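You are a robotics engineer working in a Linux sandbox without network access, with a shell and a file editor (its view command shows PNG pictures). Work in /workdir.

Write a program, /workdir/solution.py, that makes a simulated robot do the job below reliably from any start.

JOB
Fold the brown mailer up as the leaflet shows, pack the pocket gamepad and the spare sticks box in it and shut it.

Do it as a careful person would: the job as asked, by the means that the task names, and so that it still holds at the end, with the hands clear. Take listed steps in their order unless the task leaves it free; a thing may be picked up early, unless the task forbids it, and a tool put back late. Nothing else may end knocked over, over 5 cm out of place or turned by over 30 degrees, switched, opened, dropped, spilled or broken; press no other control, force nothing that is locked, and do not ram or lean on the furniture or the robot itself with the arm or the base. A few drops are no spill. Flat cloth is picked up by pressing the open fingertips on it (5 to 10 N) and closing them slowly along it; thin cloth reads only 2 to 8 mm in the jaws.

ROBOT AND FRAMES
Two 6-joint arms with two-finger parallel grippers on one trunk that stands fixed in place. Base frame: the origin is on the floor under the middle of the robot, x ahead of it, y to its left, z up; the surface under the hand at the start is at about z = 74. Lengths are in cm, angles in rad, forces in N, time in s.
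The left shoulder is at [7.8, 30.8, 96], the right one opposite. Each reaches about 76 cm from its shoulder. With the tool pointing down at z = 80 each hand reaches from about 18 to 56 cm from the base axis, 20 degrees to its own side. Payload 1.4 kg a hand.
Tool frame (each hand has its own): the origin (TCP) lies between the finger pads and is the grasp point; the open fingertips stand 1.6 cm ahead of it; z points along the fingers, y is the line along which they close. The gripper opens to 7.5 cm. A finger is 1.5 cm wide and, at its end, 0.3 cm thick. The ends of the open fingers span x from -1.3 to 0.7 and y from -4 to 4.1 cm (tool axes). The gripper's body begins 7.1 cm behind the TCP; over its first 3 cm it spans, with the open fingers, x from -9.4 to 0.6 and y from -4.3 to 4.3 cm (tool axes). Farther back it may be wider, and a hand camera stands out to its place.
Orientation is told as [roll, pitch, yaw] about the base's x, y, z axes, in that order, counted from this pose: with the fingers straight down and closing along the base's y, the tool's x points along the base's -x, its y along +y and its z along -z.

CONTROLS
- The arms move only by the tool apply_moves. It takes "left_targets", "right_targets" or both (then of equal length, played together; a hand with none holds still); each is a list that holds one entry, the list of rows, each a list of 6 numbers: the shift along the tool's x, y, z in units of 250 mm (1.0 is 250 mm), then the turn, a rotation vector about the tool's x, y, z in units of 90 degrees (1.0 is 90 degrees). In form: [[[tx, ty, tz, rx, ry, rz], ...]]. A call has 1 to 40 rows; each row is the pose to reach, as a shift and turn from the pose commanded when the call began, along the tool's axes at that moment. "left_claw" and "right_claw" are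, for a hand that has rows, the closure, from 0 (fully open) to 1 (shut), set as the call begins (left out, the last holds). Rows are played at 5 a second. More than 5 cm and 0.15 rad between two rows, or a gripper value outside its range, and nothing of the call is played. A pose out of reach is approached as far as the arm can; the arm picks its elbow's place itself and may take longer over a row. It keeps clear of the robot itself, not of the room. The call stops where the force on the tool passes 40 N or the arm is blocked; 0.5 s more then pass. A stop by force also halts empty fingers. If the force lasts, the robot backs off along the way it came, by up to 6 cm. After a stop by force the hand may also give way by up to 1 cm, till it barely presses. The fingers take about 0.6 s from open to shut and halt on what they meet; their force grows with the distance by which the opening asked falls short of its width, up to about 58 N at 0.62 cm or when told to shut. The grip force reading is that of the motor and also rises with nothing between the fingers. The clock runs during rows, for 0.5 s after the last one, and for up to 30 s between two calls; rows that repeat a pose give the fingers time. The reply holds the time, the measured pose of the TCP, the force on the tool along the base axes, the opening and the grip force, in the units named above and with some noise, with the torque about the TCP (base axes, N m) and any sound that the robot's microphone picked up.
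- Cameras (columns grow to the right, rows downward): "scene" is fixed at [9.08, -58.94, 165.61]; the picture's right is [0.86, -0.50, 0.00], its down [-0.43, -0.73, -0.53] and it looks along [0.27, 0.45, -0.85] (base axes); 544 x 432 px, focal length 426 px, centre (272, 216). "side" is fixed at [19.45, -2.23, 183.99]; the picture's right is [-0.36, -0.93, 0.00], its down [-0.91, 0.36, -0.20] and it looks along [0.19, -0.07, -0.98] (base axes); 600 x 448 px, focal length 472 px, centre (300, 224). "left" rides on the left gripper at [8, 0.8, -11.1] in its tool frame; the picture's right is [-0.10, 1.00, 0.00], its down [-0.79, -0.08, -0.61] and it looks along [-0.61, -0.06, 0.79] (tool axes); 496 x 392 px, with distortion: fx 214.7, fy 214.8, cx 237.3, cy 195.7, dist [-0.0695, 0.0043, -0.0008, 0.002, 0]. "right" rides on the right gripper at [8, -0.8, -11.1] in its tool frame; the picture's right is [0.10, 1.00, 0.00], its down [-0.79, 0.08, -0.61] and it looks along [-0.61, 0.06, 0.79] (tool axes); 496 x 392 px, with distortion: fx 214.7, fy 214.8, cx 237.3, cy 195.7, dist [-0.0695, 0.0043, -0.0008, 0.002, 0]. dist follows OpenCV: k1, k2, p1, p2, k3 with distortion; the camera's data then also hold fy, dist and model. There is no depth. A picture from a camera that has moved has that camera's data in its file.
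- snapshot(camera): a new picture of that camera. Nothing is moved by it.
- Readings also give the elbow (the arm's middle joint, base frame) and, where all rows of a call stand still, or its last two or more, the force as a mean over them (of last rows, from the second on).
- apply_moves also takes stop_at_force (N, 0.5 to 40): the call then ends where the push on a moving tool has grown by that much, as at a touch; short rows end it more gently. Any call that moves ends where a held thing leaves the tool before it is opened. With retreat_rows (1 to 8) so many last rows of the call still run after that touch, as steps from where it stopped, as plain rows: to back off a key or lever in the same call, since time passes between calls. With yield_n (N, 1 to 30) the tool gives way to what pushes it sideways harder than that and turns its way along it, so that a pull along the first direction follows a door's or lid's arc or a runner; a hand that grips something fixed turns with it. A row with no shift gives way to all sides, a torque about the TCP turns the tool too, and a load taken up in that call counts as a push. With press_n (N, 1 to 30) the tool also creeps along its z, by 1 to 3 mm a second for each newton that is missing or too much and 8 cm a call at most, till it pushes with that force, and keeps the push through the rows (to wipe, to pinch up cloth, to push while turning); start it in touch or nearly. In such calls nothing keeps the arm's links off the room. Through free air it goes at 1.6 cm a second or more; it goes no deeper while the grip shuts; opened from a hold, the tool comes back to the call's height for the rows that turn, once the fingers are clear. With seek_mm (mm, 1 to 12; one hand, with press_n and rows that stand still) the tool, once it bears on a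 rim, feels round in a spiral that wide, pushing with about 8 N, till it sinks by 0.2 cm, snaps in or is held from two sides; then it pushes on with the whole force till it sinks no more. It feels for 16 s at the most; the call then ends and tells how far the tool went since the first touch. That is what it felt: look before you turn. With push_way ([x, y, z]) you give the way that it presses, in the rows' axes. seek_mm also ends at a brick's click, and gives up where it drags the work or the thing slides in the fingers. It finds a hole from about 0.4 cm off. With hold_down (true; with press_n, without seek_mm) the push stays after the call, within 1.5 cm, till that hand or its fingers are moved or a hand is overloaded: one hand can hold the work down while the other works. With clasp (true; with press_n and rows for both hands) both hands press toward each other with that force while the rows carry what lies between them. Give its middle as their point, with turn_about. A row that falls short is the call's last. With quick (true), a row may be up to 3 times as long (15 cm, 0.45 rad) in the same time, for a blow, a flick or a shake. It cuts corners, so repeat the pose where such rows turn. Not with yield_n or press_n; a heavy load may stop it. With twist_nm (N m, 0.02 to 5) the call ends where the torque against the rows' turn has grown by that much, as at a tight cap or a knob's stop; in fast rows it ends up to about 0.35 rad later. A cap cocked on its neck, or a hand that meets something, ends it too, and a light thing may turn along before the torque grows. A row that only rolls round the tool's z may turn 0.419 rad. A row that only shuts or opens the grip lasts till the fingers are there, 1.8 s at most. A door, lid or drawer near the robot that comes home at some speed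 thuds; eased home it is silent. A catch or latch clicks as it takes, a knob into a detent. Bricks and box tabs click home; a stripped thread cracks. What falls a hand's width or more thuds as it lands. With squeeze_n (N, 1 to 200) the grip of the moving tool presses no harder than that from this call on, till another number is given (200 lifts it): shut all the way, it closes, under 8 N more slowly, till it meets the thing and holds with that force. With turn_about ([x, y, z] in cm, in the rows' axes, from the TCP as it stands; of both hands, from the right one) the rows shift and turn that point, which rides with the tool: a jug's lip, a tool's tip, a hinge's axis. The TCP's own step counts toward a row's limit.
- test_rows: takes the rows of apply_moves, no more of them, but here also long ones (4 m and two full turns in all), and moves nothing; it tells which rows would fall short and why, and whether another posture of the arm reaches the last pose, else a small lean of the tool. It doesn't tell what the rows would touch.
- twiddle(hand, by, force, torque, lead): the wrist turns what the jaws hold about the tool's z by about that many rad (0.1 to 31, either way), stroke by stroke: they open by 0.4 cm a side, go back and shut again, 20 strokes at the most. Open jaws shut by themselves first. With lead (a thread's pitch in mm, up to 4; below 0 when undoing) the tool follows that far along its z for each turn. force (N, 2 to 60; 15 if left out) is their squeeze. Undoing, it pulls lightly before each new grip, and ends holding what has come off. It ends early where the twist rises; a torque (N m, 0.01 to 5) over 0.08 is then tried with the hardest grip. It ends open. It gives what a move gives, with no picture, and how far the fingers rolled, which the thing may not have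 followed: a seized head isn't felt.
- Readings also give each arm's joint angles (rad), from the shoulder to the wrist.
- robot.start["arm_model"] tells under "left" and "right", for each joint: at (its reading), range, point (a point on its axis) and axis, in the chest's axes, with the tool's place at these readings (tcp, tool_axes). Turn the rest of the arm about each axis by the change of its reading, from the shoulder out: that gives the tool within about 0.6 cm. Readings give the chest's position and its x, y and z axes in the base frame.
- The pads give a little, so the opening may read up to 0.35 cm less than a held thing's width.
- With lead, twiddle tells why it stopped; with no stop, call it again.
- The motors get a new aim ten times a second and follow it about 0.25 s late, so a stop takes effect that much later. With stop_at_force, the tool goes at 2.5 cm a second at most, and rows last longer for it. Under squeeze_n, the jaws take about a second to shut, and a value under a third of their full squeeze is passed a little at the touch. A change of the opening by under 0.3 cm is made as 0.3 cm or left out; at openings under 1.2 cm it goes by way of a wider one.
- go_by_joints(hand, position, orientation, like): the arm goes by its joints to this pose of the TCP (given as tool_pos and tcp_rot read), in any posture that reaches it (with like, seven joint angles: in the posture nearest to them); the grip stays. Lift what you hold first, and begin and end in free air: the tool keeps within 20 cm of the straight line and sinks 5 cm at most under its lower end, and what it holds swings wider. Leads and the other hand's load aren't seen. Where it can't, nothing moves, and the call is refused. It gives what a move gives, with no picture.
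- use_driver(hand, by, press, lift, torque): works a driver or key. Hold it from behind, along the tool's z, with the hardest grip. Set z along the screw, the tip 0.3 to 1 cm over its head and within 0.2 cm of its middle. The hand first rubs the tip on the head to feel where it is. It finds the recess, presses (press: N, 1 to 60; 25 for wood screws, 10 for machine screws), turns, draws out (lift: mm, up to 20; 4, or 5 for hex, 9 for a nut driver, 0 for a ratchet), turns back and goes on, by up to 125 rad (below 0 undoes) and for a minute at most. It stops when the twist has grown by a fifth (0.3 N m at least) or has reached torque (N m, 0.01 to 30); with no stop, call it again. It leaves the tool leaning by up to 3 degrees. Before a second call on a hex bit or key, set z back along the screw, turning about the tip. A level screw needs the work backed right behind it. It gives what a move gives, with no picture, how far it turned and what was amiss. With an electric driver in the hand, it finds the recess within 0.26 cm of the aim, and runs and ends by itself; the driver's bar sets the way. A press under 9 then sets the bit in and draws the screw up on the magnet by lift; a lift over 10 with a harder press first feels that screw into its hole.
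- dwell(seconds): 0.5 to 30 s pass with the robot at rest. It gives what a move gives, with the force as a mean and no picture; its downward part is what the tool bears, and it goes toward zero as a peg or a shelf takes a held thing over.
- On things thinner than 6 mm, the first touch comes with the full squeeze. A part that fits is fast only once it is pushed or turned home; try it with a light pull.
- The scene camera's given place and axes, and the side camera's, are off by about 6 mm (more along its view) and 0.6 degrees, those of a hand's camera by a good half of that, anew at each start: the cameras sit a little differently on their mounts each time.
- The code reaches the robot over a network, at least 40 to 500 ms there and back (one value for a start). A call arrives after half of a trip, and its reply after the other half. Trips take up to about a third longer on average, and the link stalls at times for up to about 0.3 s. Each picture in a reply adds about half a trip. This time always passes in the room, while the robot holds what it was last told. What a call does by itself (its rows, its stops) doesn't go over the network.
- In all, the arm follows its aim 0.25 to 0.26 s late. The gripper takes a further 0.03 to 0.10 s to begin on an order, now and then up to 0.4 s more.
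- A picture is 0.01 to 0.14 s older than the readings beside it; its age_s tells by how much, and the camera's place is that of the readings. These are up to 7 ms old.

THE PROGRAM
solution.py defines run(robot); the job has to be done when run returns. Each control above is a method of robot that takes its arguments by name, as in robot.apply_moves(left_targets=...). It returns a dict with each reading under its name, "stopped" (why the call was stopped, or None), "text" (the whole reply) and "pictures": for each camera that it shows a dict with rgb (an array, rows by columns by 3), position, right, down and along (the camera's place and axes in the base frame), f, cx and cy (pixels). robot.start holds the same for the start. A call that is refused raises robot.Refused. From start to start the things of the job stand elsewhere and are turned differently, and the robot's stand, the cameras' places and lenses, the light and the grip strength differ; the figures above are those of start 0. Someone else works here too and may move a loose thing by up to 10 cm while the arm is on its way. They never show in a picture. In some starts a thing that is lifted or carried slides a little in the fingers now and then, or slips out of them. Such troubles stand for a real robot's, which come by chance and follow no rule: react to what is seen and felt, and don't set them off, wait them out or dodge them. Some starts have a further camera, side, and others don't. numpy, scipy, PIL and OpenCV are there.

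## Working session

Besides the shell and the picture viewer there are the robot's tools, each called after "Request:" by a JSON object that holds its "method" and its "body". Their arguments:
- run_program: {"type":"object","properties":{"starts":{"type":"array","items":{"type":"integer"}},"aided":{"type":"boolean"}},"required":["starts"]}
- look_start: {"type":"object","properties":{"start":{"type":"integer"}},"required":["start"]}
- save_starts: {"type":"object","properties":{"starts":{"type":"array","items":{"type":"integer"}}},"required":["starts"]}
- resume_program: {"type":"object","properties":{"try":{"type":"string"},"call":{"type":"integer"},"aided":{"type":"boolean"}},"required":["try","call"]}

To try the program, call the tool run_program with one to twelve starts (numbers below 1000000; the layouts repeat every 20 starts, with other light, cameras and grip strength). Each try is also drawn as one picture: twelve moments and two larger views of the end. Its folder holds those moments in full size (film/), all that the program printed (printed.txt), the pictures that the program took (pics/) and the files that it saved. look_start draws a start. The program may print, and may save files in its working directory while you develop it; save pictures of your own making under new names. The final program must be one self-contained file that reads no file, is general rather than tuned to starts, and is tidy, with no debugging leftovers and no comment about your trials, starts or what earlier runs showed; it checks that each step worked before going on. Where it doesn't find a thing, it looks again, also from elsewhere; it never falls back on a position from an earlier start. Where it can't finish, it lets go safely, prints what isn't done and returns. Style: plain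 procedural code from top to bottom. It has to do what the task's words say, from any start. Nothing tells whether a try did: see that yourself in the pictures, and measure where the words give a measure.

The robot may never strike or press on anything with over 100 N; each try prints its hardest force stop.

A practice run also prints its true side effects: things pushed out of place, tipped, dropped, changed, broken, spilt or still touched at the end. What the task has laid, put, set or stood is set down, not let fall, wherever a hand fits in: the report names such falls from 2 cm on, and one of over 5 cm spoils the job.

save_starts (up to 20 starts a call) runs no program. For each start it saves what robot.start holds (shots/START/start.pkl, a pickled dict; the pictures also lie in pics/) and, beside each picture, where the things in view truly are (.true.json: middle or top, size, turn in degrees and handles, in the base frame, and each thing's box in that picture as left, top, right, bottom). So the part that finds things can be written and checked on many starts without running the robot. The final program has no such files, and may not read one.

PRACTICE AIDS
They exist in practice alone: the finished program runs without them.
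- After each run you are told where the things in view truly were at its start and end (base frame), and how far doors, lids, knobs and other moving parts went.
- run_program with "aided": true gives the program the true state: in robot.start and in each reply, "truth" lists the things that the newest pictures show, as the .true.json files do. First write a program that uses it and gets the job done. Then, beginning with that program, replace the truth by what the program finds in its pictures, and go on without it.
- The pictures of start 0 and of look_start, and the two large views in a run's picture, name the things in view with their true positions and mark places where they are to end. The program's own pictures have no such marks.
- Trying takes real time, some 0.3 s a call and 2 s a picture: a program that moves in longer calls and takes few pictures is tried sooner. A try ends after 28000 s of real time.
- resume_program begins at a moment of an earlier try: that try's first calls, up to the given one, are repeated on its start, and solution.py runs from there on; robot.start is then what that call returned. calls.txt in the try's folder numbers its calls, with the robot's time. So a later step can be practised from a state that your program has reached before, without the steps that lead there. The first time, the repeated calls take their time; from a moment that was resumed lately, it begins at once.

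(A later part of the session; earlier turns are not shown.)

```bash
cd /workdir && ls && cat src/arm.py && cat src/job.py && cat src/e8.py
```

```text
__pycache__
geo.py
lib0.py
mk.sh
mock.py
mont.py
pics
plan.py
runs
shots
solution.py
src
st.py
start0
t
import numpy as np
import cv2
from scipy.spatial.transform import Rotation

HANDS = ("left", "right")
SIDE = {"left": 1, "right": -1}
DOWN = np.diag([-1.0, 1.0, -1.0])
TIP = np.array([0.0, 0.0, 1.6])
JOINTS = [0, 1, 3, 4, 5, 6]
STIFFNESS = np.array([60.0, 62, 60, 10, 10, 9])
TABLE = 74.0
S = {}


class GiveUp(Exception):
    pass


def expm(v):
    return cv2.Rodrigues(np.asarray(v, float))[0]


def rotvec(R):
    return Rotation.from_matrix(R).as_rotvec()


def rot(axis, deg):
    return expm(np.eye(3)["xyz".index(axis)] * np.radians(deg))


def pose(p=(0, 0, 0), R=np.eye(3)):
    T = np.eye(4)
    T[:3, :3] = R
    T[:3, 3] = p
    return T


def inv(T):
    return pose(-T[:3, :3].T @ T[:3, 3], T[:3, :3].T)


def carry(T, pts):
    return np.asarray(pts, float) @ T[:3, :3].T + T[:3, 3]


def square(R):
    u, _, vt = np.linalg.svd(R)
    return u @ vt


def read_pose(r, hand):
    return pose(r[hand + "_tool_pos"], Rotation.from_euler("xyz", r[hand + "_tcp_rot"]).as_matrix() @ DOWN)


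def fk(hand, q):
    """Tool pose, joint points and joint axes of the ideal arm."""
    m = S["arm"][hand]
    T = pose(S["chest"])
    pts, axes = [], []
    for k in range(6):
        p, a = m["point"][k], m["axis"][k]
        pts.append(T[:3, :3] @ p + T[:3, 3])
        axes.append(T[:3, :3] @ a)
        R = expm(a * (q[k] - m["at"][k]))
        T = T @ pose(p - R @ p, R)
    return T @ m["tool"], np.array(pts), np.array(axes)


def ik(hand, goal, q0=None):
    """Joint angles of the ideal arm for a tool pose, and how far they miss it."""
    lim = S["arm"][hand]["range"]
    if q0 is None:
        w = carry(goal, [-4.4, 0, -16.6]) - S["chest"] - S["arm"][hand]["point"][0]
        q0 = [-SIDE[hand] * np.arctan2(w[1], w[0]), 0.6, 1.7, 0.5, 1.57, 0.0]
    q = np.array(q0, float)
    for _ in range(40):
        T, pts, axes = fk(hand, q)
        e = np.r_[goal[:3, 3] - T[:3, 3], 15 * rotvec(goal[:3, :3] @ T[:3, :3].T)]
        if np.linalg.norm(e) < 0.005:
            break
        J = np.vstack([np.cross(axes, T[:3, 3] - pts).T, 15 * axes.T])
        d = np.linalg.solve(J.T @ J + 0.5 * np.eye(6), J.T @ e)
        q = np.clip(q + d * min(1, 0.5 / (np.abs(d).max() + 1e-9)), lim[:, 0], lim[:, 1])
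    return q, np.linalg.norm(e)


def weight_torques(hand, q):
    T, p, a = fk(hand, q)
    places = np.array([p[0], (p[1] + p[2]) / 2, (p[2] + p[3]) / 2, (p[3] + p[4]) / 2, carry(T, [-4.4, 0, -15]), carry(T, [-3.5, 0, -9])])
    kg = np.array([0, 1.4, 1.0, 0.45, 0.4, 0.65])
    levers = np.array([kg[j:] @ (places[j:] - p[j]) for j in range(6)]) / 100
    return np.sum(a * np.cross(levers, [0, 0, -9.81]), 1)


# An arm's errors: joint offsets, sag per N m, backlash (all in degrees), shift and turn of its foot, turn of its camera.
ERROR_MEAN = np.r_[np.zeros(6), 0, 0.05, 0.08, 0.5, 0.6, 0.1, 0.17, 0.06, 0.03, 0.01, 0.05, 0.02, np.zeros(12)]
ERROR_SPREAD = np.r_[1, 1, 1, 2, 3, 3, 0.01, 0.05, 0.08, 0.12, 0.25, 0.1, [0.04] * 6, [0.7] * 3, [0.5] * 3, [0.4] * 3, [0.05] * 3]


def joint_errors(hand, q, lean, p):
    return np.radians(p[:6] + p[6:12] * weight_torques(hand, q) + p[12:18] * lean)


def foot_error(p):
    at = np.array([30.0, 0, 75])
    R = expm(np.radians(p[21:24]))
    return pose(at + p[18:21] - R @ at, R)


def true_pose(hand, q, lean=0.0, p=None):
    """Where the tool truly is at these joint readings; lean is the side of the backlash that each joint is on."""
    p = S["errors"][hand] if p is None else p
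    return foot_error(p) @ fk(hand, q + joint_errors(hand, q, lean, p))[0]


def joints_for(hand, T, q0=None):
    """The joint readings at which the tool truly is at T."""
    p = S["errors"][hand]
    q, miss = ik(hand, inv(foot_error(p)) @ T, q0)
    return q - joint_errors(hand, q, 0.0, p), miss


def joints(hand):
    return np.array(S["reply"][hand + "_joint angles"])[JOINTS]


def leaning(hand):
    return np.clip((joints(hand) - S["told"][hand]) / np.radians(0.2), -1, 1)


def where(hand):
    """The tool's true pose now. What bends the motors beyond their friction also bends the links."""
    q = joints(hand)
    bent = q - S["told"][hand]
    load = STIFFNESS * (bent - np.clip(bent, -S["drag"][hand], S["drag"][hand]))
    return true_pose(hand, q + np.radians(S["errors"][hand][6:12]) * load, leaning(hand))


def begin(robot):
    r = robot.start
    S.update(robot=robot, chest=np.array(r["chest position"]), reply=r, arm={}, errors={}, told={}, aim={}, goal={}, way={}, drag={}, trim={})
    for h in HANDS:
        m = r["arm_model"][h]
        axes = np.array(m["axis"])[JOINTS]
        S["arm"][h] = dict(at=np.array(m["at"])[JOINTS], point=np.array(m["point"])[JOINTS], range=np.array(m["range"])[JOINTS],
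                           axis=axes / np.linalg.norm(axes, axis=1)[:, None], tool=pose(m["tcp"], square(np.array(m["tool_axes"]).T)))
        S["errors"][h] = ERROR_MEAN.copy()
        S["drag"][h] = np.radians([0.22, 0.85, 0.55, 0.55, 0.42, 0.36])
        start_from_here(h)


def spot(tip, yaw=0, lean=(0, 0), push=(0, 0, 0), step=2.5, finger=0, side=1, frame=None):
    """A waypoint: the place of the fingertips, the hand's turn and its lean toward x and y (degrees), the force that it is to
    push with, and the cm a row on the way there. With finger, the place is that of a point so far along the tool's y. It is
    given in a frame (x, y, yaw) on the table, by default the mailer's; side -1 mirrors it."""
    x, y, turn = S["box"] if frame is None else frame
    w = np.r_[tip, yaw, lean, push, step, finger] * [1, side, 1, side, 1, side, 1, side, 1, 1, side]
    for k in (0, 4, 6):
        w[k:k + 2] = rot("z", turn)[:2, :2] @ w[k:k + 2]
    return w + np.r_[x, y, TABLE, turn, np.zeros(7)]


def attitude(yaw, lean):
    return expm(np.radians([-lean[1], lean[0], 0])) @ rot("z", yaw) @ DOWN


def tool(w):
    R = attitude(w[3], w[4:6])
    return pose(w[:3] - R @ (TIP + [0, w[10], 0]), R)


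def start_from_here(hand):
    S["told"][hand] = S["aim"][hand] = joints(hand)
    S["way"][hand] = np.zeros(6)
    S["trim"][hand] = np.zeros(3)
    T = where(hand)
    tilt = np.cross([0, 0, 1], -T[:3, 2])
    tilt *= np.arccos(np.clip(-T[2, 2], -1, 1)) / (np.linalg.norm(tilt) + 1e-9)
    yaw = rotvec(expm(-tilt) @ T[:3, :3] @ DOWN)[2]
    S["goal"][hand] = np.r_[carry(T, TIP), np.degrees([yaw, tilt[1], -tilt[0]]), 0, 0, 0, 2.5, 0]


def jump(hand, w):
    """Go through free air to a waypoint, by the joints."""
    q, miss = joints_for(hand, tool(w))
    if miss > 0.3:
        raise GiveUp("the %s hand can't reach %s" % (hand, w[:3].round()))
    N = fk(hand, q)[0]
    S["reply"] = S["robot"].go_by_joints(
        hand=hand, position=N[:3, 3].tolist(), like=np.insert(q, 2, 0).tolist(),
        orientation=Rotation.from_matrix(N[:3, :3] @ DOWN).as_euler("xyz").tolist())
    S["told"][hand] = S["aim"][hand] = q
    S["way"][hand] = np.zeros(6)
    S["trim"][hand] = np.zeros(3)
    S["goal"][hand] = w


def send(rows, claws, **options):
    """Play rows of joint angles, the same number for each hand."""
    rows = {h: [S["told"][h]] + list(qs) for h, qs in rows.items()}
    total = 0
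    while total < len(next(iter(rows.values()))) - 1:
        steps = [inv(fk(h, qs[total])[0]) @ fk(h, qs[total + 1])[0] for h, qs in rows.items()]
        if any(np.linalg.norm(D[:3, 3]) > 4.9 or np.linalg.norm(rotvec(D[:3, :3])) > 0.147 for D in steps):
            for qs in rows.values():
                qs.insert(total + 1, (qs[total] + qs[total + 1]) / 2)
        else:
            total += 1
    rows = {h: qs[1:] for h, qs in rows.items()}
    for first in range(0, total, 40):
        args = dict(options)
        for h, qs in rows.items():
            back = inv(fk(h, S["told"][h])[0])
            steps = [back @ fk(h, q)[0] for q in qs[first:first + 40]]
            args[h + "_targets"] = [[np.r_[D[:3, 3] / 25, rotvec(D[:3, :3]) / (np.pi / 2)].tolist() for D in steps]]
            if h in claws and first == 0:
                args[h + "_claw"] = float(claws[h])
        S["reply"] = S["robot"].apply_moves(**args)
        for h, qs in rows.items():
            S["told"][h] = qs[first:first + 40][-1]
        short = [line for line in S["reply"]["text"].split("\n") if "out of reach" in line]
        if S["reply"]["stopped"] or short:
            print("move cut short:", S["reply"]["stopped"] or short[0])
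            for h in rows:
                start_from_here(h)
            return False
    return True


def move(paths, claws={}, rest=0, **options):
    """Take each hand through its list of waypoints. The joints are soft, so each is told more than it should do: by what
    the push will bend it, and by its friction."""
    count = max(len(p) for p in paths.values())
    ways = {h: [S["goal"][h]] + list(p) + [p[-1]] * (count - len(p)) for h, p in paths.items()}
    rows = {h: [] for h in paths}
    for i in range(count):
        parts = 1
        for w in ways.values():
            d = w[i + 1] - w[i]
            parts = max(parts, np.linalg.norm(d[:3]) / w[i + 1][9], np.linalg.norm(d[3:6]) / 7.5, np.linalg.norm(d[6:9]) / 4)
        for h, w in ways.items():
            for t in np.linspace(0, 1, int(np.ceil(parts - 0.05)) + 1)[1:]:
                goal = w[i] + t * (w[i + 1] - w[i])
                q, miss = joints_for(h, pose(S["trim"][h]) @ tool(goal), S["aim"][h])
                if miss > 0.5:
                    raise GiveUp("the %s hand can't reach %s" % (h, goal[:3].round()))
                T, points, axes = fk(h, q)
                q = q + np.cross(axes, carry(T, TIP + [0, goal[10], 0]) - points) @ goal[6:9] / 100 * (1 / STIFFNESS + np.radians(S["errors"][h][6:12]))
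                S["way"][h] = np.clip(S["way"][h] + (q - S["aim"][h]) / np.radians(0.08), -1, 1)
                S["aim"][h], S["goal"][h] = q, goal
                rows[h].append(q + S["way"][h] * (S["drag"][h] + np.radians(S["errors"][h][12:18])))
    return send({h: qs + [qs[-1]] * rest for h, qs in rows.items()}, claws, **options)


def tip_at(hand):
    """Where the point between the fingertips truly is, in the mailer's frame."""
    return carry(inv(flat_pose(*S["box"])) @ where(hand), TIP + [0, S["goal"][hand][10], 0])


def flat_pose(x, y, yaw):
    return pose([x, y, TABLE], rot("z", yaw))


def off_goal(hand):
    return carry(where(hand), TIP + [0, S["goal"][hand][10], 0]) - S["goal"][hand][:3]


def trim(hand):
    """Make up, from now on, for what the free hand falls short of its goal."""
    S["trim"][hand] = np.clip(S["trim"][hand] - off_goal(hand), -0.8, 0.8)


def claw(width):
    return float(np.clip(1 - width / 7.5, 0, 1))


def opening(hand):
    return S["reply"][hand + "_opening"]


def dirs(deg):
    return np.cos(np.radians(deg)), np.sin(np.radians(deg))


def other(hand):
    return HANDS[hand == "left"]


def shifted(w, dz=0.0, push=None, step=None):
    """The same waypoint higher up, or with another push or pace."""
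    w = w + np.r_[0, 0, dz, np.zeros(8)]
    w[6:9] = w[6:9] if push is None else push
    w[9] = w[9] if step is None else step
    return w


def press_on(spots, claws={}, height=5.0):
    """Come down on the card from above and then push as the waypoints say."""
    move({h: [shifted(w, height, 0), shifted(w, 0.9, 0)] for h, w in spots.items()}, claws)
    for h in spots:
        trim(h)
    move({h: [shifted(w, -0.45, 0, 0.35), w] for h, w in spots.items()})


def lift_off(hands, height=5.0, claws={}):
    move({h: [shifted(S["goal"][h], 0, 0), shifted(S["goal"][h], height, 0, 2.5)] for h in hands}, claws)
    for h in hands:
        S["trim"][h] = np.zeros(3)


def holding(hand, x=0.8, y=5.0, force=15):
    return spot((x, y, 0.3), -90, (-5, 33), (0, 0, -force), side=SIDE[hand])


def crack_wall(hand, end, angle, holder=None):
    """Pinch a wall's ear by its edges and tip the wall up with it. end is 1 for the back wall and -1 for the front."""
    def astride(x, y, tilt, width, force=14):
        return spot((x, y, 0.25), -90 + 4 * end, (end * tilt, 0), (0, 0, -force), finger=-end * width / 2, side=SIDE[hand])

    spots = {hand: astride(5.45 * end, 11.0, 2.0, 6.6)}
    if holder is not None:
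        spots[other(hand)] = holder
    press_on(spots, {hand: claw(6.6), other(hand): 1}); say("down", hand)
    move({hand: [astride(5.45 * end, 11.0, 2.4, 6.6)]}, {hand: 1}, rest=3, squeeze_n=12); say("squeeze", hand)
    width = opening(hand)
    if width < 5.1:
        return False
    x, y, _ = carry(inv(flat_pose(*S["box"])) @ where(hand), TIP + [0, -end * SIDE[hand] * width / 2, 0])
    y *= SIDE[hand]
    S["trim"][hand] = np.zeros(3)
    move({hand: [astride(x, y, 3.6, width)]}); say("seat", hand)
    move({hand: [astride(x, y, a, width) for a in np.r_[2.5:-6:-1.2, -7:-angle:-3, -angle]]}); say("lift", hand)
    width = opening(hand)
    up = S["goal"][hand]
    move({hand: [shifted(up, 0, 0)]}, {hand: claw(width + 0.7)}, rest=1, squeeze_n=200)
    away = shifted(up, 0, 0)
    away[:3] -= 4 * tool(up)[:3, 2]
    move({hand: [away]}); say("free", hand)
    return width > 5.1


def run(robot):
    restore(robot)
    h = "right"
    ok = crack_wall(h, 1, 32, holding("left"))
    snap(h)
    if not ok or ang("back") < 7:
        return
    mark("cracked")
    def behind(a, r=12.8, y=12.6, d=1.7, step=2.0):
        c, s = dirs(a)
        return spot((5.66 + r * c, y, max(r * s - d * c, 0.7)), 0, (0, 47), step=step, side=-1)
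    a0 = ang("back")
    move({h: [spot((14, 17, 9), -30, (0, 25), side=-1), spot((18.2, 17.5, 5), 0, (0, 47), side=-1), behind(a0, y=15, d=1.2), behind(a0, d=2.0, step=0.8)]}, {h: 1}); say("under", h)
    snap(h)
    for a in (20, 35, 50, 65, 80, 90):
        move({h: [behind(a)]}); say("sweep %d" % a, h)
    snap(h); snap("scene")
    mark("up")
    move({h: [behind(a, step=3) for a in (75, 60, 45)] + [behind(38, y=17)]}); say("free", h)
    mark("a")
```

```bash
cd /workdir && cat src/model.py src/cam.py src/dbg.py src/calib.py && cat mk.sh && cat mock.py
```

```text
# The mailer's own frame: origin under the middle of its floor, x toward the lid, y to the left, z up.
CARD = 0.3


def make_panels():
    """name: (parent, a point on the crease, the way out from the crease, outline in the flat blank)."""
    P = {"floor": (None, (0, 0), (1, 0), [(-5.66, -9.82), (5.66, -9.82), (5.66, 9.82), (-5.66, 9.82)])}
    for n, e in (("front", -1), ("back", 1)):
        P[n] = ("floor", (5.66 * e, 0), (e, 0), [(5.66 * e, -9.5), (11.95 * e, -9.5), (11.95 * e, 9.5), (5.66 * e, 9.5)])
    P["lid"] = ("back", (11.95, 0), (1, 0), [(11.95, -8.67), (22.95, -8.67), (22.95, 8.67), (11.95, 8.67)])
    half = [(22.95, 8.2), (26.5, 8.2), (27.55, 7.92), (28.32, 7.15), (28.6, 6.1)]
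    P["tuck"] = ("lid", (22.95, 0), (1, 0), half + [(x, -y) for x, y in half[::-1]])
    for n, s in (("L", 1), ("R", -1)):
        for wall, e in (("front", -1), ("back", 1)):
            ear = [(6.0, 9.5), (6.0, 14.3), (6.4, 14.7), (10.1, 14.7), (11.5, 12.3), (11.7, 9.5)]
            P[wall + n] = (wall, (0, 9.5 * s), (0, s), [(x * e, y * s) for x, y in ear])
        for kind, parent, y0, y1, x0, x1 in (("outer", "floor", 9.82, 16.13, 5.8, 5.8), ("top", "outer" + n, 16.13, 16.8, 5.4, 5.35),
                                             ("inner", "top" + n, 16.8, 22.9, 5.35, 5.05)):
            P[kind + n] = (parent, (0, y0 * s), (0, s), [(-x0, y0 * s), (-x1, y1 * s), (x1, y1 * s), (x0, y0 * s)])
        wing = [(12.25, 8.67), (12.45, 9.6), (12.9, 10.6), (14.3, 12.25), (16.9, 14.1), (20.3, 14.1), (22.2, 8.67)]
        P["wing" + n] = ("lid", (0, 8.67 * s), (0, s), [(x, y * s) for x, y in wing])
    return P


PANELS = make_panels()
CREASES = [n for n in PANELS if n != "floor"]


def frames(angles):
    """Where each panel of the flat blank goes with the creases at these angles (degrees)."""
    F = {"floor": np.eye(4)}
    for n in CREASES:
        parent, at, out, _ = PANELS[n]
        R = expm(np.array([out[1], -out[0], 0.0]) * np.radians(angles.get(n, 0.0)))
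        p = np.array([at[0], at[1], CARD / 2])
        F[n] = F[parent] @ pose(p - R @ p, R)
    return F


def make_edges(gap=0.6):
    """Points along the cut edges: panel, place in the flat blank, and the way out of the card."""
    rows = []
    for k, (n, (_, _, _, outline)) in enumerate(PANELS.items()):
        pts = np.array(outline, float)
        lines = [(a, b, pts.mean(0), 1) for a, b in zip(pts[:-1], pts[1:])]
        if n == "floor":
            lines = [(np.array([1.9 * e, y * s]), np.array([4.05 * e, y * s]), np.array([3 * e, 9.17 * s]), -1)
                     for e in (1, -1) for s in (1, -1) for y in (8.93,)]
        elif n in ("back", "lid") or n[:3] == "top":
            lines = []
        elif n == "front":
            arc = [np.array([-11.95 + 1.1 * np.cos(a), 1.1 * np.sin(a)]) for a in np.radians([-75, -37, 0, 37, 75])]
            lines = [(np.array([-11.95, 1.3 * s]), np.array([-11.95, 9.4 * s]), pts.mean(0), 1) for s in (1, -1)]
            lines += [(a, b, np.array([-11.95, 0]), -1) for a, b in zip(arc[:-1], arc[1:])]
        elif n[:5] == "outer":
            lines = [lines[0], lines[2]]
        elif n[:5] == "inner":
            y = pts[1, 1]
            lines = [lines[0], lines[2]] + [(np.array([a, y]), np.array([b, y]), pts.mean(0), 1) for a, b in ((-5, -4.2), (-1.7, 1.7), (4.2, 5))]
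        for a, b, middle, sign in lines:
            count = max(1, int(round(np.linalg.norm(b - a) / gap)))
            out = np.array([b[1] - a[1], a[0] - b[0]]) / np.linalg.norm(b - a)
            out *= sign * np.sign(out @ (a - middle))
            rows += [[k, *(a + (b - a) * (i + 0.5) / count), *out] for i in range(count)]
    return np.array(rows)


EDGES = make_edges()


def cam_pose(pic):
    u, _, vt = np.linalg.svd(np.array([pic["right"], pic["down"], pic["along"]]).T)
    return pose(pic["position"], u @ vt)


def project(pic, pts):
    """Pixels of points given in the camera's own frame."""
    z = np.maximum(pts[..., 2], 0.5)
    x, y = pts[..., 0] / z, pts[..., 1] / z
    if "dist" in pic:
        k1, k2, p1, p2, k3 = pic["dist"]
        r2 = np.minimum(x * x + y * y, 4.0)
        g = 1 + r2 * (k1 + r2 * (k2 + r2 * k3))
        x, y = x * g + 2 * p1 * x * y + p2 * (r2 + 2 * x * x), y * g + p1 * (r2 + 2 * y * y) + 2 * p2 * x * y
    return np.stack([pic["f"] * x + pic["cx"], pic.get("fy", pic["f"]) * y + pic["cy"]], -1)


def rays(pic, uv):
    K = np.array([[pic["f"], 0, pic["cx"]], [0, pic.get("fy", pic["f"]), pic["cy"]], [0, 0, 1]])
    xy = cv2.undistortPoints(np.asarray(uv, float).reshape(-1, 1, 2), K, np.array(pic.get("dist", np.zeros(5)), float))
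    return np.c_[xy[:, 0], np.ones(len(xy))]


import pickle, base64, zlib
np.set_printoptions(precision=2, suppress=True, linewidth=200)
LOG = []
SHORT = {"front wall": "front", "back wall": "back", "lid": "lid", "tuck flap": "tuck"}
for _n, _k in (("left", "L"), ("right", "R")):
    SHORT.update({_n + " " + a: b + _k for a, b in {"front ear": "front", "back ear": "back", "outer wall": "outer", "wall top": "top", "inner wall": "inner", "lid wing": "wing"}.items()})


def truth_of(r):
    ang, box = {}, None
    for t in r.get("truth") or []:
        if t["name"] == "brown mailer":
            box = np.r_[t["centre"], t["yaw"] + 90, t["tilt"]]
        elif t["name"][13:] in SHORT and "now" in t:
            ang[SHORT[t["name"][13:]]] = t["now"]
    return box, ang


def tell(tag="", hands=HANDS):
    r = S["reply"]
    box, ang = truth_of(r)
    print("%s t=%.0f" % (tag, r["time_s"]), fm(box[[0, 1, 3, 4]]) if box is not None else "", " ".join("%s=%.0f" % kv for kv in sorted(ang.items()) if abs(kv[1]) > 0.5),
          "|", *["%s%s off%s F%s%s" % (h[0], fm(tip_at(h)), fm(off_goal(h)), fm(r[h + "_contact_force"], 0), " w%.2f g%.0f" % (r[h + "_opening"], r[h + "_grip_force"]) if r[h + "_opening"] > 0.1 else "") for h in hands], *[l for l in r["text"].split("\n") if "sound" in l or "click" in l or "heard" in l])


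def state():
    return {k: v for k, v in S.items() if k not in ("robot", "reply")}


def snap(cam, tag=""):
    r = S["robot"].snapshot(camera=cam)
    LOG.append(dict(tag=tag, cam=cam, pic=r["pictures"][cam], truth=r.get("truth"), last={k: v for k, v in S["reply"].items() if k not in ("pictures", "truth")}, S=state()))
    pickle.dump(LOG[-1], open("snap%03d.pkl" % (len(LOG) - 1), "wb"))
    return r


def mark(name):
    r = S["reply"] = S["robot"].dwell(seconds=0.5)
    pickle.dump(dict(state(), _t=r["time_s"], _n=S["robot"]._n - 1), open("state_%s.pkl" % name, "wb"))
    print("MARK", name, "call", S["robot"]._n - 1, "t", r["time_s"])


def restore(robot):
    S.update(pickle.loads(zlib.decompress(base64.b64decode(SAVED))))
    S.update(robot=robot, reply=robot.start)
    S.setdefault("trim", {h: np.zeros(3) for h in HANDS})
    if "time_s" not in robot.start:
        S["reply"] = robot.dwell(seconds=0.5)
    if np.shape(S["box"]) == (4, 4):
        B = S["box"]
        S["box"] = np.array([B[0, 3], B[1, 3], np.degrees(np.arctan2(B[1, 0], B[0, 0]))])
        for h in HANDS:
            keep = {k: S[k][h] for k in ("told", "aim", "way")}
            start_from_here(h)
            for k in keep:
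                S[k][h] = keep[k]


def ang(name):
    return truth_of(S["reply"])[1].get(name, 75.0)


def fm(v, n=1):
    return "(" + ",".join("%.*f" % (n, x) for x in v) + ")"


def say(tag, h):
    T = inv(flat_pose(*S["box"])) @ where(h); w = opening(h)
    tell(tag + (" f+" + fm(carry(T, TIP + [0, w / 2, 0]), 2) + " f-" + fm(carry(T, TIP - [0, w / 2, 0]), 2) if w > 0.5 else ""), [h])


def true_box():
    b = truth_of(S["reply"])[0]
    S["box"] = np.array([b[0], b[1], b[3]])


def tip_pixel(gray, guess):
    x0, y0 = int(guess[0]) - 16, int(guess[1]) - 16
    g = cv2.resize(gray[y0:y0 + 36, x0:x0 + 32].astype(np.float32), None, fx=6, fy=6, interpolation=cv2.INTER_CUBIC)
    dark, bright = np.percentile(g, 3), np.median(g[:24])
    _, labels, stats, _ = cv2.connectedComponentsWithStats((g < (dark + bright) / 2).astype(np.uint8))
    ys, xs = np.nonzero(labels == 1 + np.argmax(stats[1:, 4]))
    return np.array([x0 + (xs[ys <= ys.min() + 6].mean() + 0.5) / 6, y0 + ys.min() / 6])


def camera_mount(hand, views):
    """The camera's pose on the tool, from where the open fingertips show in its pictures."""
    M = np.mean([inv(fk(hand, v["q"])[0]) @ cam_pose(v["pic"]) for v in views], 0)
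    M[:3, :3] = square(M[:3, :3])
    gray = np.max([v["pic"]["rgb"].max(-1) for v in views], 0)
    A, b = np.zeros((3, 3)), np.zeros(3)
    for tip in ([0.58, 3.93, 1.6], [0.58, -3.93, 1.6]):
        d = M[:3, :3] @ rays(views[0]["pic"], tip_pixel(gray, project(views[0]["pic"], carry(inv(M), tip))))[0]
        across = np.eye(3) - np.outer(d, d) / (d @ d)
        A, b = A + across, b + across @ tip
    return pose(np.linalg.solve(A, b), M[:3, :3])


def calibrate(views, box):
    """Fit both arms' errors and the blank's place to what the hand cameras saw of the flat blank."""
    mounts = {h: camera_mount(h, views[h]) for h in HANDS}
    n = len(ERROR_MEAN)

    def misfit(z):
        out = []
        for k, h in enumerate(HANDS):
            p = ERROR_MEAN + ERROR_SPREAD * z[k * n:k * n + n]
            M = mounts[h] @ pose(p[27:30], expm(np.radians(p[24:27])))
            for v in views[h]:
                D = inv(true_pose(h, v["q"], v["lean"], p)) @ flat_pose(*(box + z[-3:])) @ inv(v["seen"]) @ inv(M)
                out.append(np.r_[(carry(D, TIP) - TIP) / 0.06, np.degrees(rotvec(D[:3, :3])) / 0.13])
        return np.concatenate(out)

    z = np.zeros(2 * n + 3)
    prior = np.diag(np.r_[np.ones(2 * n), [0.01] * 3])
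    for _ in range(3):
        e = misfit(z)
        J = np.stack([(misfit(z + 0.01 * d) - e) / 0.01 for d in np.eye(len(z))], 1)
        z = z - np.linalg.solve(J.T @ J + prior, J.T @ e + prior @ z)
    S["mount"] = {}
    for k, h in enumerate(HANDS):
        p = S["errors"][h] = ERROR_MEAN + ERROR_SPREAD * z[k * n:k * n + n]
        S["mount"][h] = mounts[h] @ pose(p[27:30], expm(np.radians(p[24:27])))
        start_from_here(h)
    S["box"] = box + z[-3:]
    return misfit(z).reshape(-1, 6)
#!/bin/bash
cd /workdir; cat src/arm.py src/cam.py src/model.py src/fit0.py src/calib.py src/dbg.py src/saved.py src/job.py "$@" > solution.py; python3 -m py_compile solution.py; date
import sys,os,pickle,numpy as np,io,contextlib
sys.path.insert(0,'/workdir')
import solution as P
from solution import *
os.makedirs('/tmp/mk',exist_ok=True); os.chdir('/tmp/mk')
class Mock:
    class Refused(Exception): pass
    def __init__(s):
        s.r0=pickle.load(open('/workdir/shots/12/start.pkl','rb')); s._n=1; s.t=0
        if hasattr(P,'SAVED'): S.update(pickle.loads(zlib.decompress(base64.b64decode(SAVED))))
        s.q={h:S['told'][h].copy() for h in HANDS}; s.open={h:7.5 for h in HANDS}; s.trace=[]
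        s.start=s.reply()
    def reply(s):
        r=dict(s.r0); r.update(time_s=s.t,text='',truth=[dict(name='brown mailer',centre=[32.8,-.5,74],yaw=-87,tilt=0)]); s._n+=1; s.t+=0.3
        for h in HANDS: r[h+'_joint angles']=np.insert(s.q[h],2,0); r[h+'_opening']=s.open[h]
        return r
    def apply_moves(s,**a):
        rows={}
        for h in HANDS:
            if h+'_claw' in a: s.open[h]=7.5*(1-a[h+'_claw']) if a.get('squeeze_n',200)>100 or a[h+'_claw']<1 else getattr(P,'MOCK_W',5.6)
            if h+'_targets' in a:
                T0=fk(h,s.q[h])[0]; rows[h]=[]; q=s.q[h]
                for r in a[h+'_targets'][0]:
                    q,m=ik(h,T0@pose(np.array(r[:3])*25,expm(np.array(r[3:])*np.pi/2)),q); rows[h].append(q)
        for i in range(len(next(iter(rows.values())))):
            for h in rows: s.q[h]=rows[h][i]
            s.t+=0.2; s.trace.append((s._n,dict(s.q),dict(s.open)))
        s.t+=0.5
        return s.reply()
    def go_by_joints(s,hand,position,orientation,like):
        s.q[hand]=np.array(like)[JOINTS]; s.t+=1.5; s.trace.append((s._n,dict(s.q),dict(s.open))); return s.reply()
    def dwell(s,seconds): s.t+=seconds; return s.reply()
    def snapshot(s,camera): return s.reply()
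m=Mock()
buf=io.StringIO()
try:
    with contextlib.redirect_stdout(buf): P.run(m)
except Exception:
    print(buf.getvalue()[-300:]); raise
print('mock ok: time %.0f calls %d'%(m.t,m._n))
for h in HANDS:
    Q=np.array([t[1][h] for t in m.trace]); print(h,'min',Q.min(0),'max',Q.max(0))
pickle.dump(m.trace,open('/tmp/mk/trace.pkl','wb'))

import geo,lib0
lib0.S.update(S)
bad={}
for n,q,op in m.trace:
    C={h:geo.cloud(h,q[h],op[h]) for h in HANDS}
    for h in HANDS:
        d,k=geo.trunk_gap(C[h]); key=(n,h+' trunk')
        if d<1.8 and d<bad.get(key,(9,))[0]: bad[key]=(round(float(d),1),str(k))
        k=(C[h][0][:,2]<75)&~np.char.startswith(C[h][1],'f0')&~np.char.startswith(C[h][1],'f1')
        if k.any(): bad[(n,h+' table')]=(round(float(C[h][0][k,2].min()-74),1),str(C[h][1][k][0]))
    d,a,b=geo.arm_gap(C['left'],C['right'])
    if d<2 and d<bad.get((n,'arms'),(9,))[0]: bad[(n,'arms')]=(round(float(d),1),str(a),str(b))
for k,v in bad.items(): print('  NEAR',k,v)
```

Request:
{"method": "resume_program", "body": {"try": "005_start12", "call": 41, "aided": true}}

```text
start 12: the program ran to its end; ended at 62 s after 8 calls; force stops 0; side effects: pk mailer is still touched; picture: runs/028_start12/film.png
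truly, at the start (base frame, cm): brown mailer middle [32.8, -0.5, 74.1], turned -87.0 degrees; pocket gamepad middle [43.8, 21.8, 74.8], turned -158.0 degrees; brown mailer inside top [33.2, -0.5, 74.3], turned -87.0 degrees; spare sticks box middle [45.4, -32.0, 75.0], turned -119.0 degrees; brown mailer right wall top middle [33.5, -17.0, 74.1], turned to 0.0 degrees (shut 90.0, open 0.0); brown mailer right inner wall middle [33.6, -20.4, 74.1], turned to 0.0 degrees (shut 90.0, open 0.0); brown mailer left wall top middle [32.0, 15.9, 74.1], turned to 0.0 degrees (shut 90.0, open 0.0); brown mailer right outer wall middle [33.3, -13.5, 74.1], turned to -0.0 degrees (shut 90.0, open 0.0); brown mailer left inner wall middle [31.9, 19.4, 74.1], turned to 0.0 degrees (shut 90.0, open 0.0); brown mailer left outer wall middle [32.2, 12.5, 74.1], turned to -0.0 degrees (shut 90.0, open 0.0); brown mailer left back ear middle [40.9, 11.8, 74.1], turned to 0.0 degrees (shut 90.0, open 0.0); brown mailer right back ear middle [41.9, -12.1, 74.1], turned to 0.0 degrees (shut 90.0, open 0.0); brown mailer right front ear middle [24.6, -12.9, 74.1], turned to -0.0 degrees (shut 90.0, open 0.0); brown mailer left front ear middle [23.6, 11.1, 74.1], turned to -0.0 degrees (shut 90.0, open 0.0); brown mailer left lid wing middle [49.8, 11.3, 74.1], turned to 0.0 degrees (shut 90.0, open 0.0); brown mailer right lid wing middle [50.7, -10.8, 74.1], turned to 0.0 degrees (shut 90.0, open 0.0)
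truly, at the end (base frame, cm): brown mailer middle [32.9, -0.7, 74.1], turned -87.0 degrees; pocket gamepad middle [43.8, 21.8, 74.8], turned -158.0 degrees; brown mailer inside top [33.3, -0.7, 74.3], turned -87.0 degrees; spare sticks box middle [45.4, -32.0, 75.0], turned -119.0 degrees; brown mailer right back ear middle [42.1, -12.3, 74.2], turned to 0.0 degrees (shut 90.0, open 0.0); brown mailer left outer wall middle [32.3, 12.3, 74.1], turned to 0.0 degrees (shut 90.0, open 0.0); brown mailer right outer wall middle [33.5, -13.7, 74.2], turned to 0.0 degrees (shut 90.0, open 0.0); brown mailer right wall top middle [33.6, -17.2, 74.2], turned to 0.0 degrees (shut 90.0, open 0.0); brown mailer left back ear middle [41.0, 11.7, 74.2], turned to 1.0 degrees (shut 90.0, open 0.0); brown mailer back wall middle [41.7, -0.3, 74.1], turned to 0.0 degrees (shut 90.0, open 0.0); brown mailer left wall top middle [32.2, 15.8, 74.2], turned to -0.0 degrees (shut 90.0, open 0.0); brown mailer left front ear middle [23.7, 10.9, 74.2], turned to 0.0 degrees (shut 90.0, open 0.0); brown mailer front wall middle [24.1, -1.1, 74.2], turned to 0.0 degrees (shut 90.0, open 0.0); brown mailer right inner wall middle [33.8, -20.6, 74.2], turned to -0.0 degrees (shut 90.0, open 0.0); brown mailer right lid wing middle [50.8, -10.9, 74.2], turned to 0.5 degrees (shut 90.0, open 0.0); brown mailer left inner wall middle [32.0, 19.2, 74.2], turned to -0.0 degrees (shut 90.0, open 0.0)
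truly, parts that move: brown mailer right wall top turns from 90 (shut) to 0 (open) degrees: 0 at the start, 0 to 0 on the way, 0 at the end; brown mailer right inner wall turns from 90 (shut) to 0 (open) degrees: 0 at the start, 0 to 0 on the way, -0 at the end; brown mailer left wall top turns from 90 (shut) to 0 (open) degrees: 0 at the start, 0 to 0 on the way, -0 at the end; brown mailer right outer wall turns from 90 (shut) to 0 (open) degrees: -0 at the start, -0 to -0 on the way, 0 at the end; brown mailer left inner wall turns from 90 (shut) to 0 (open) degrees: 0 at the start, 0 to 0 on the way, -0 at the end; brown mailer left outer wall turns from 90 (shut) to 0 (open) degrees: -0 at the start, -0 to -0 on the way, 0 at the end; brown mailer left back ear turns from 90 (shut) to 0 (open) degrees: 0 at the start, 0 to 1.1 on the way, 1 at the end; brown mailer right back ear turns from 90 (shut) to 0 (open) degrees: 0 at the start, -0.1 to 0.3 on the way, 0 at the end
down f+(5.14,-11.17,0.22) f-(11.69,-11.61,-0.10) t=50 (32.9,-0.7,3.0,0.0)  | r(5.1,-11.2,0.2) off(-0.3,-0.2,-0.0) F(-3,-0,19) w6.57 g0
squeeze f+(5.98,-11.23,0.26) f-(11.74,-11.62,-0.01) t=52 (32.9,-0.7,3.0,0.0)  | r(5.6,-11.2,0.3) off(0.1,-0.2,0.0) F(-3,-3,16) w5.78 g8
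seat f+(6.63,-11.29,0.17) f-(11.63,-11.62,-0.10) t=54 (32.9,-0.7,2.0,0.0)  | r(6.3,-11.3,0.2) off(0.3,-0.0,-0.1) F(-2,0,20) w5.02 g18
lift f+(7.10,-11.07,0.52) f-(8.25,-11.16,1.21) t=58 (32.9,-0.7,3.0,0.0) backL=1 wingR=1 | r(5.2,-10.9,-0.6) off(-0.8,0.3,-0.9) F(1,0,11) w1.35 g0
free f+(5.23,-11.25,4.44) f-(6.99,-11.39,5.54) t=61 (32.9,-0.7,3.0,0.0) backL=1 | r(3.7,-11.1,3.5) off(-0.2,0.1,-0.2) F(2,2,-4) w2.08 g0
```

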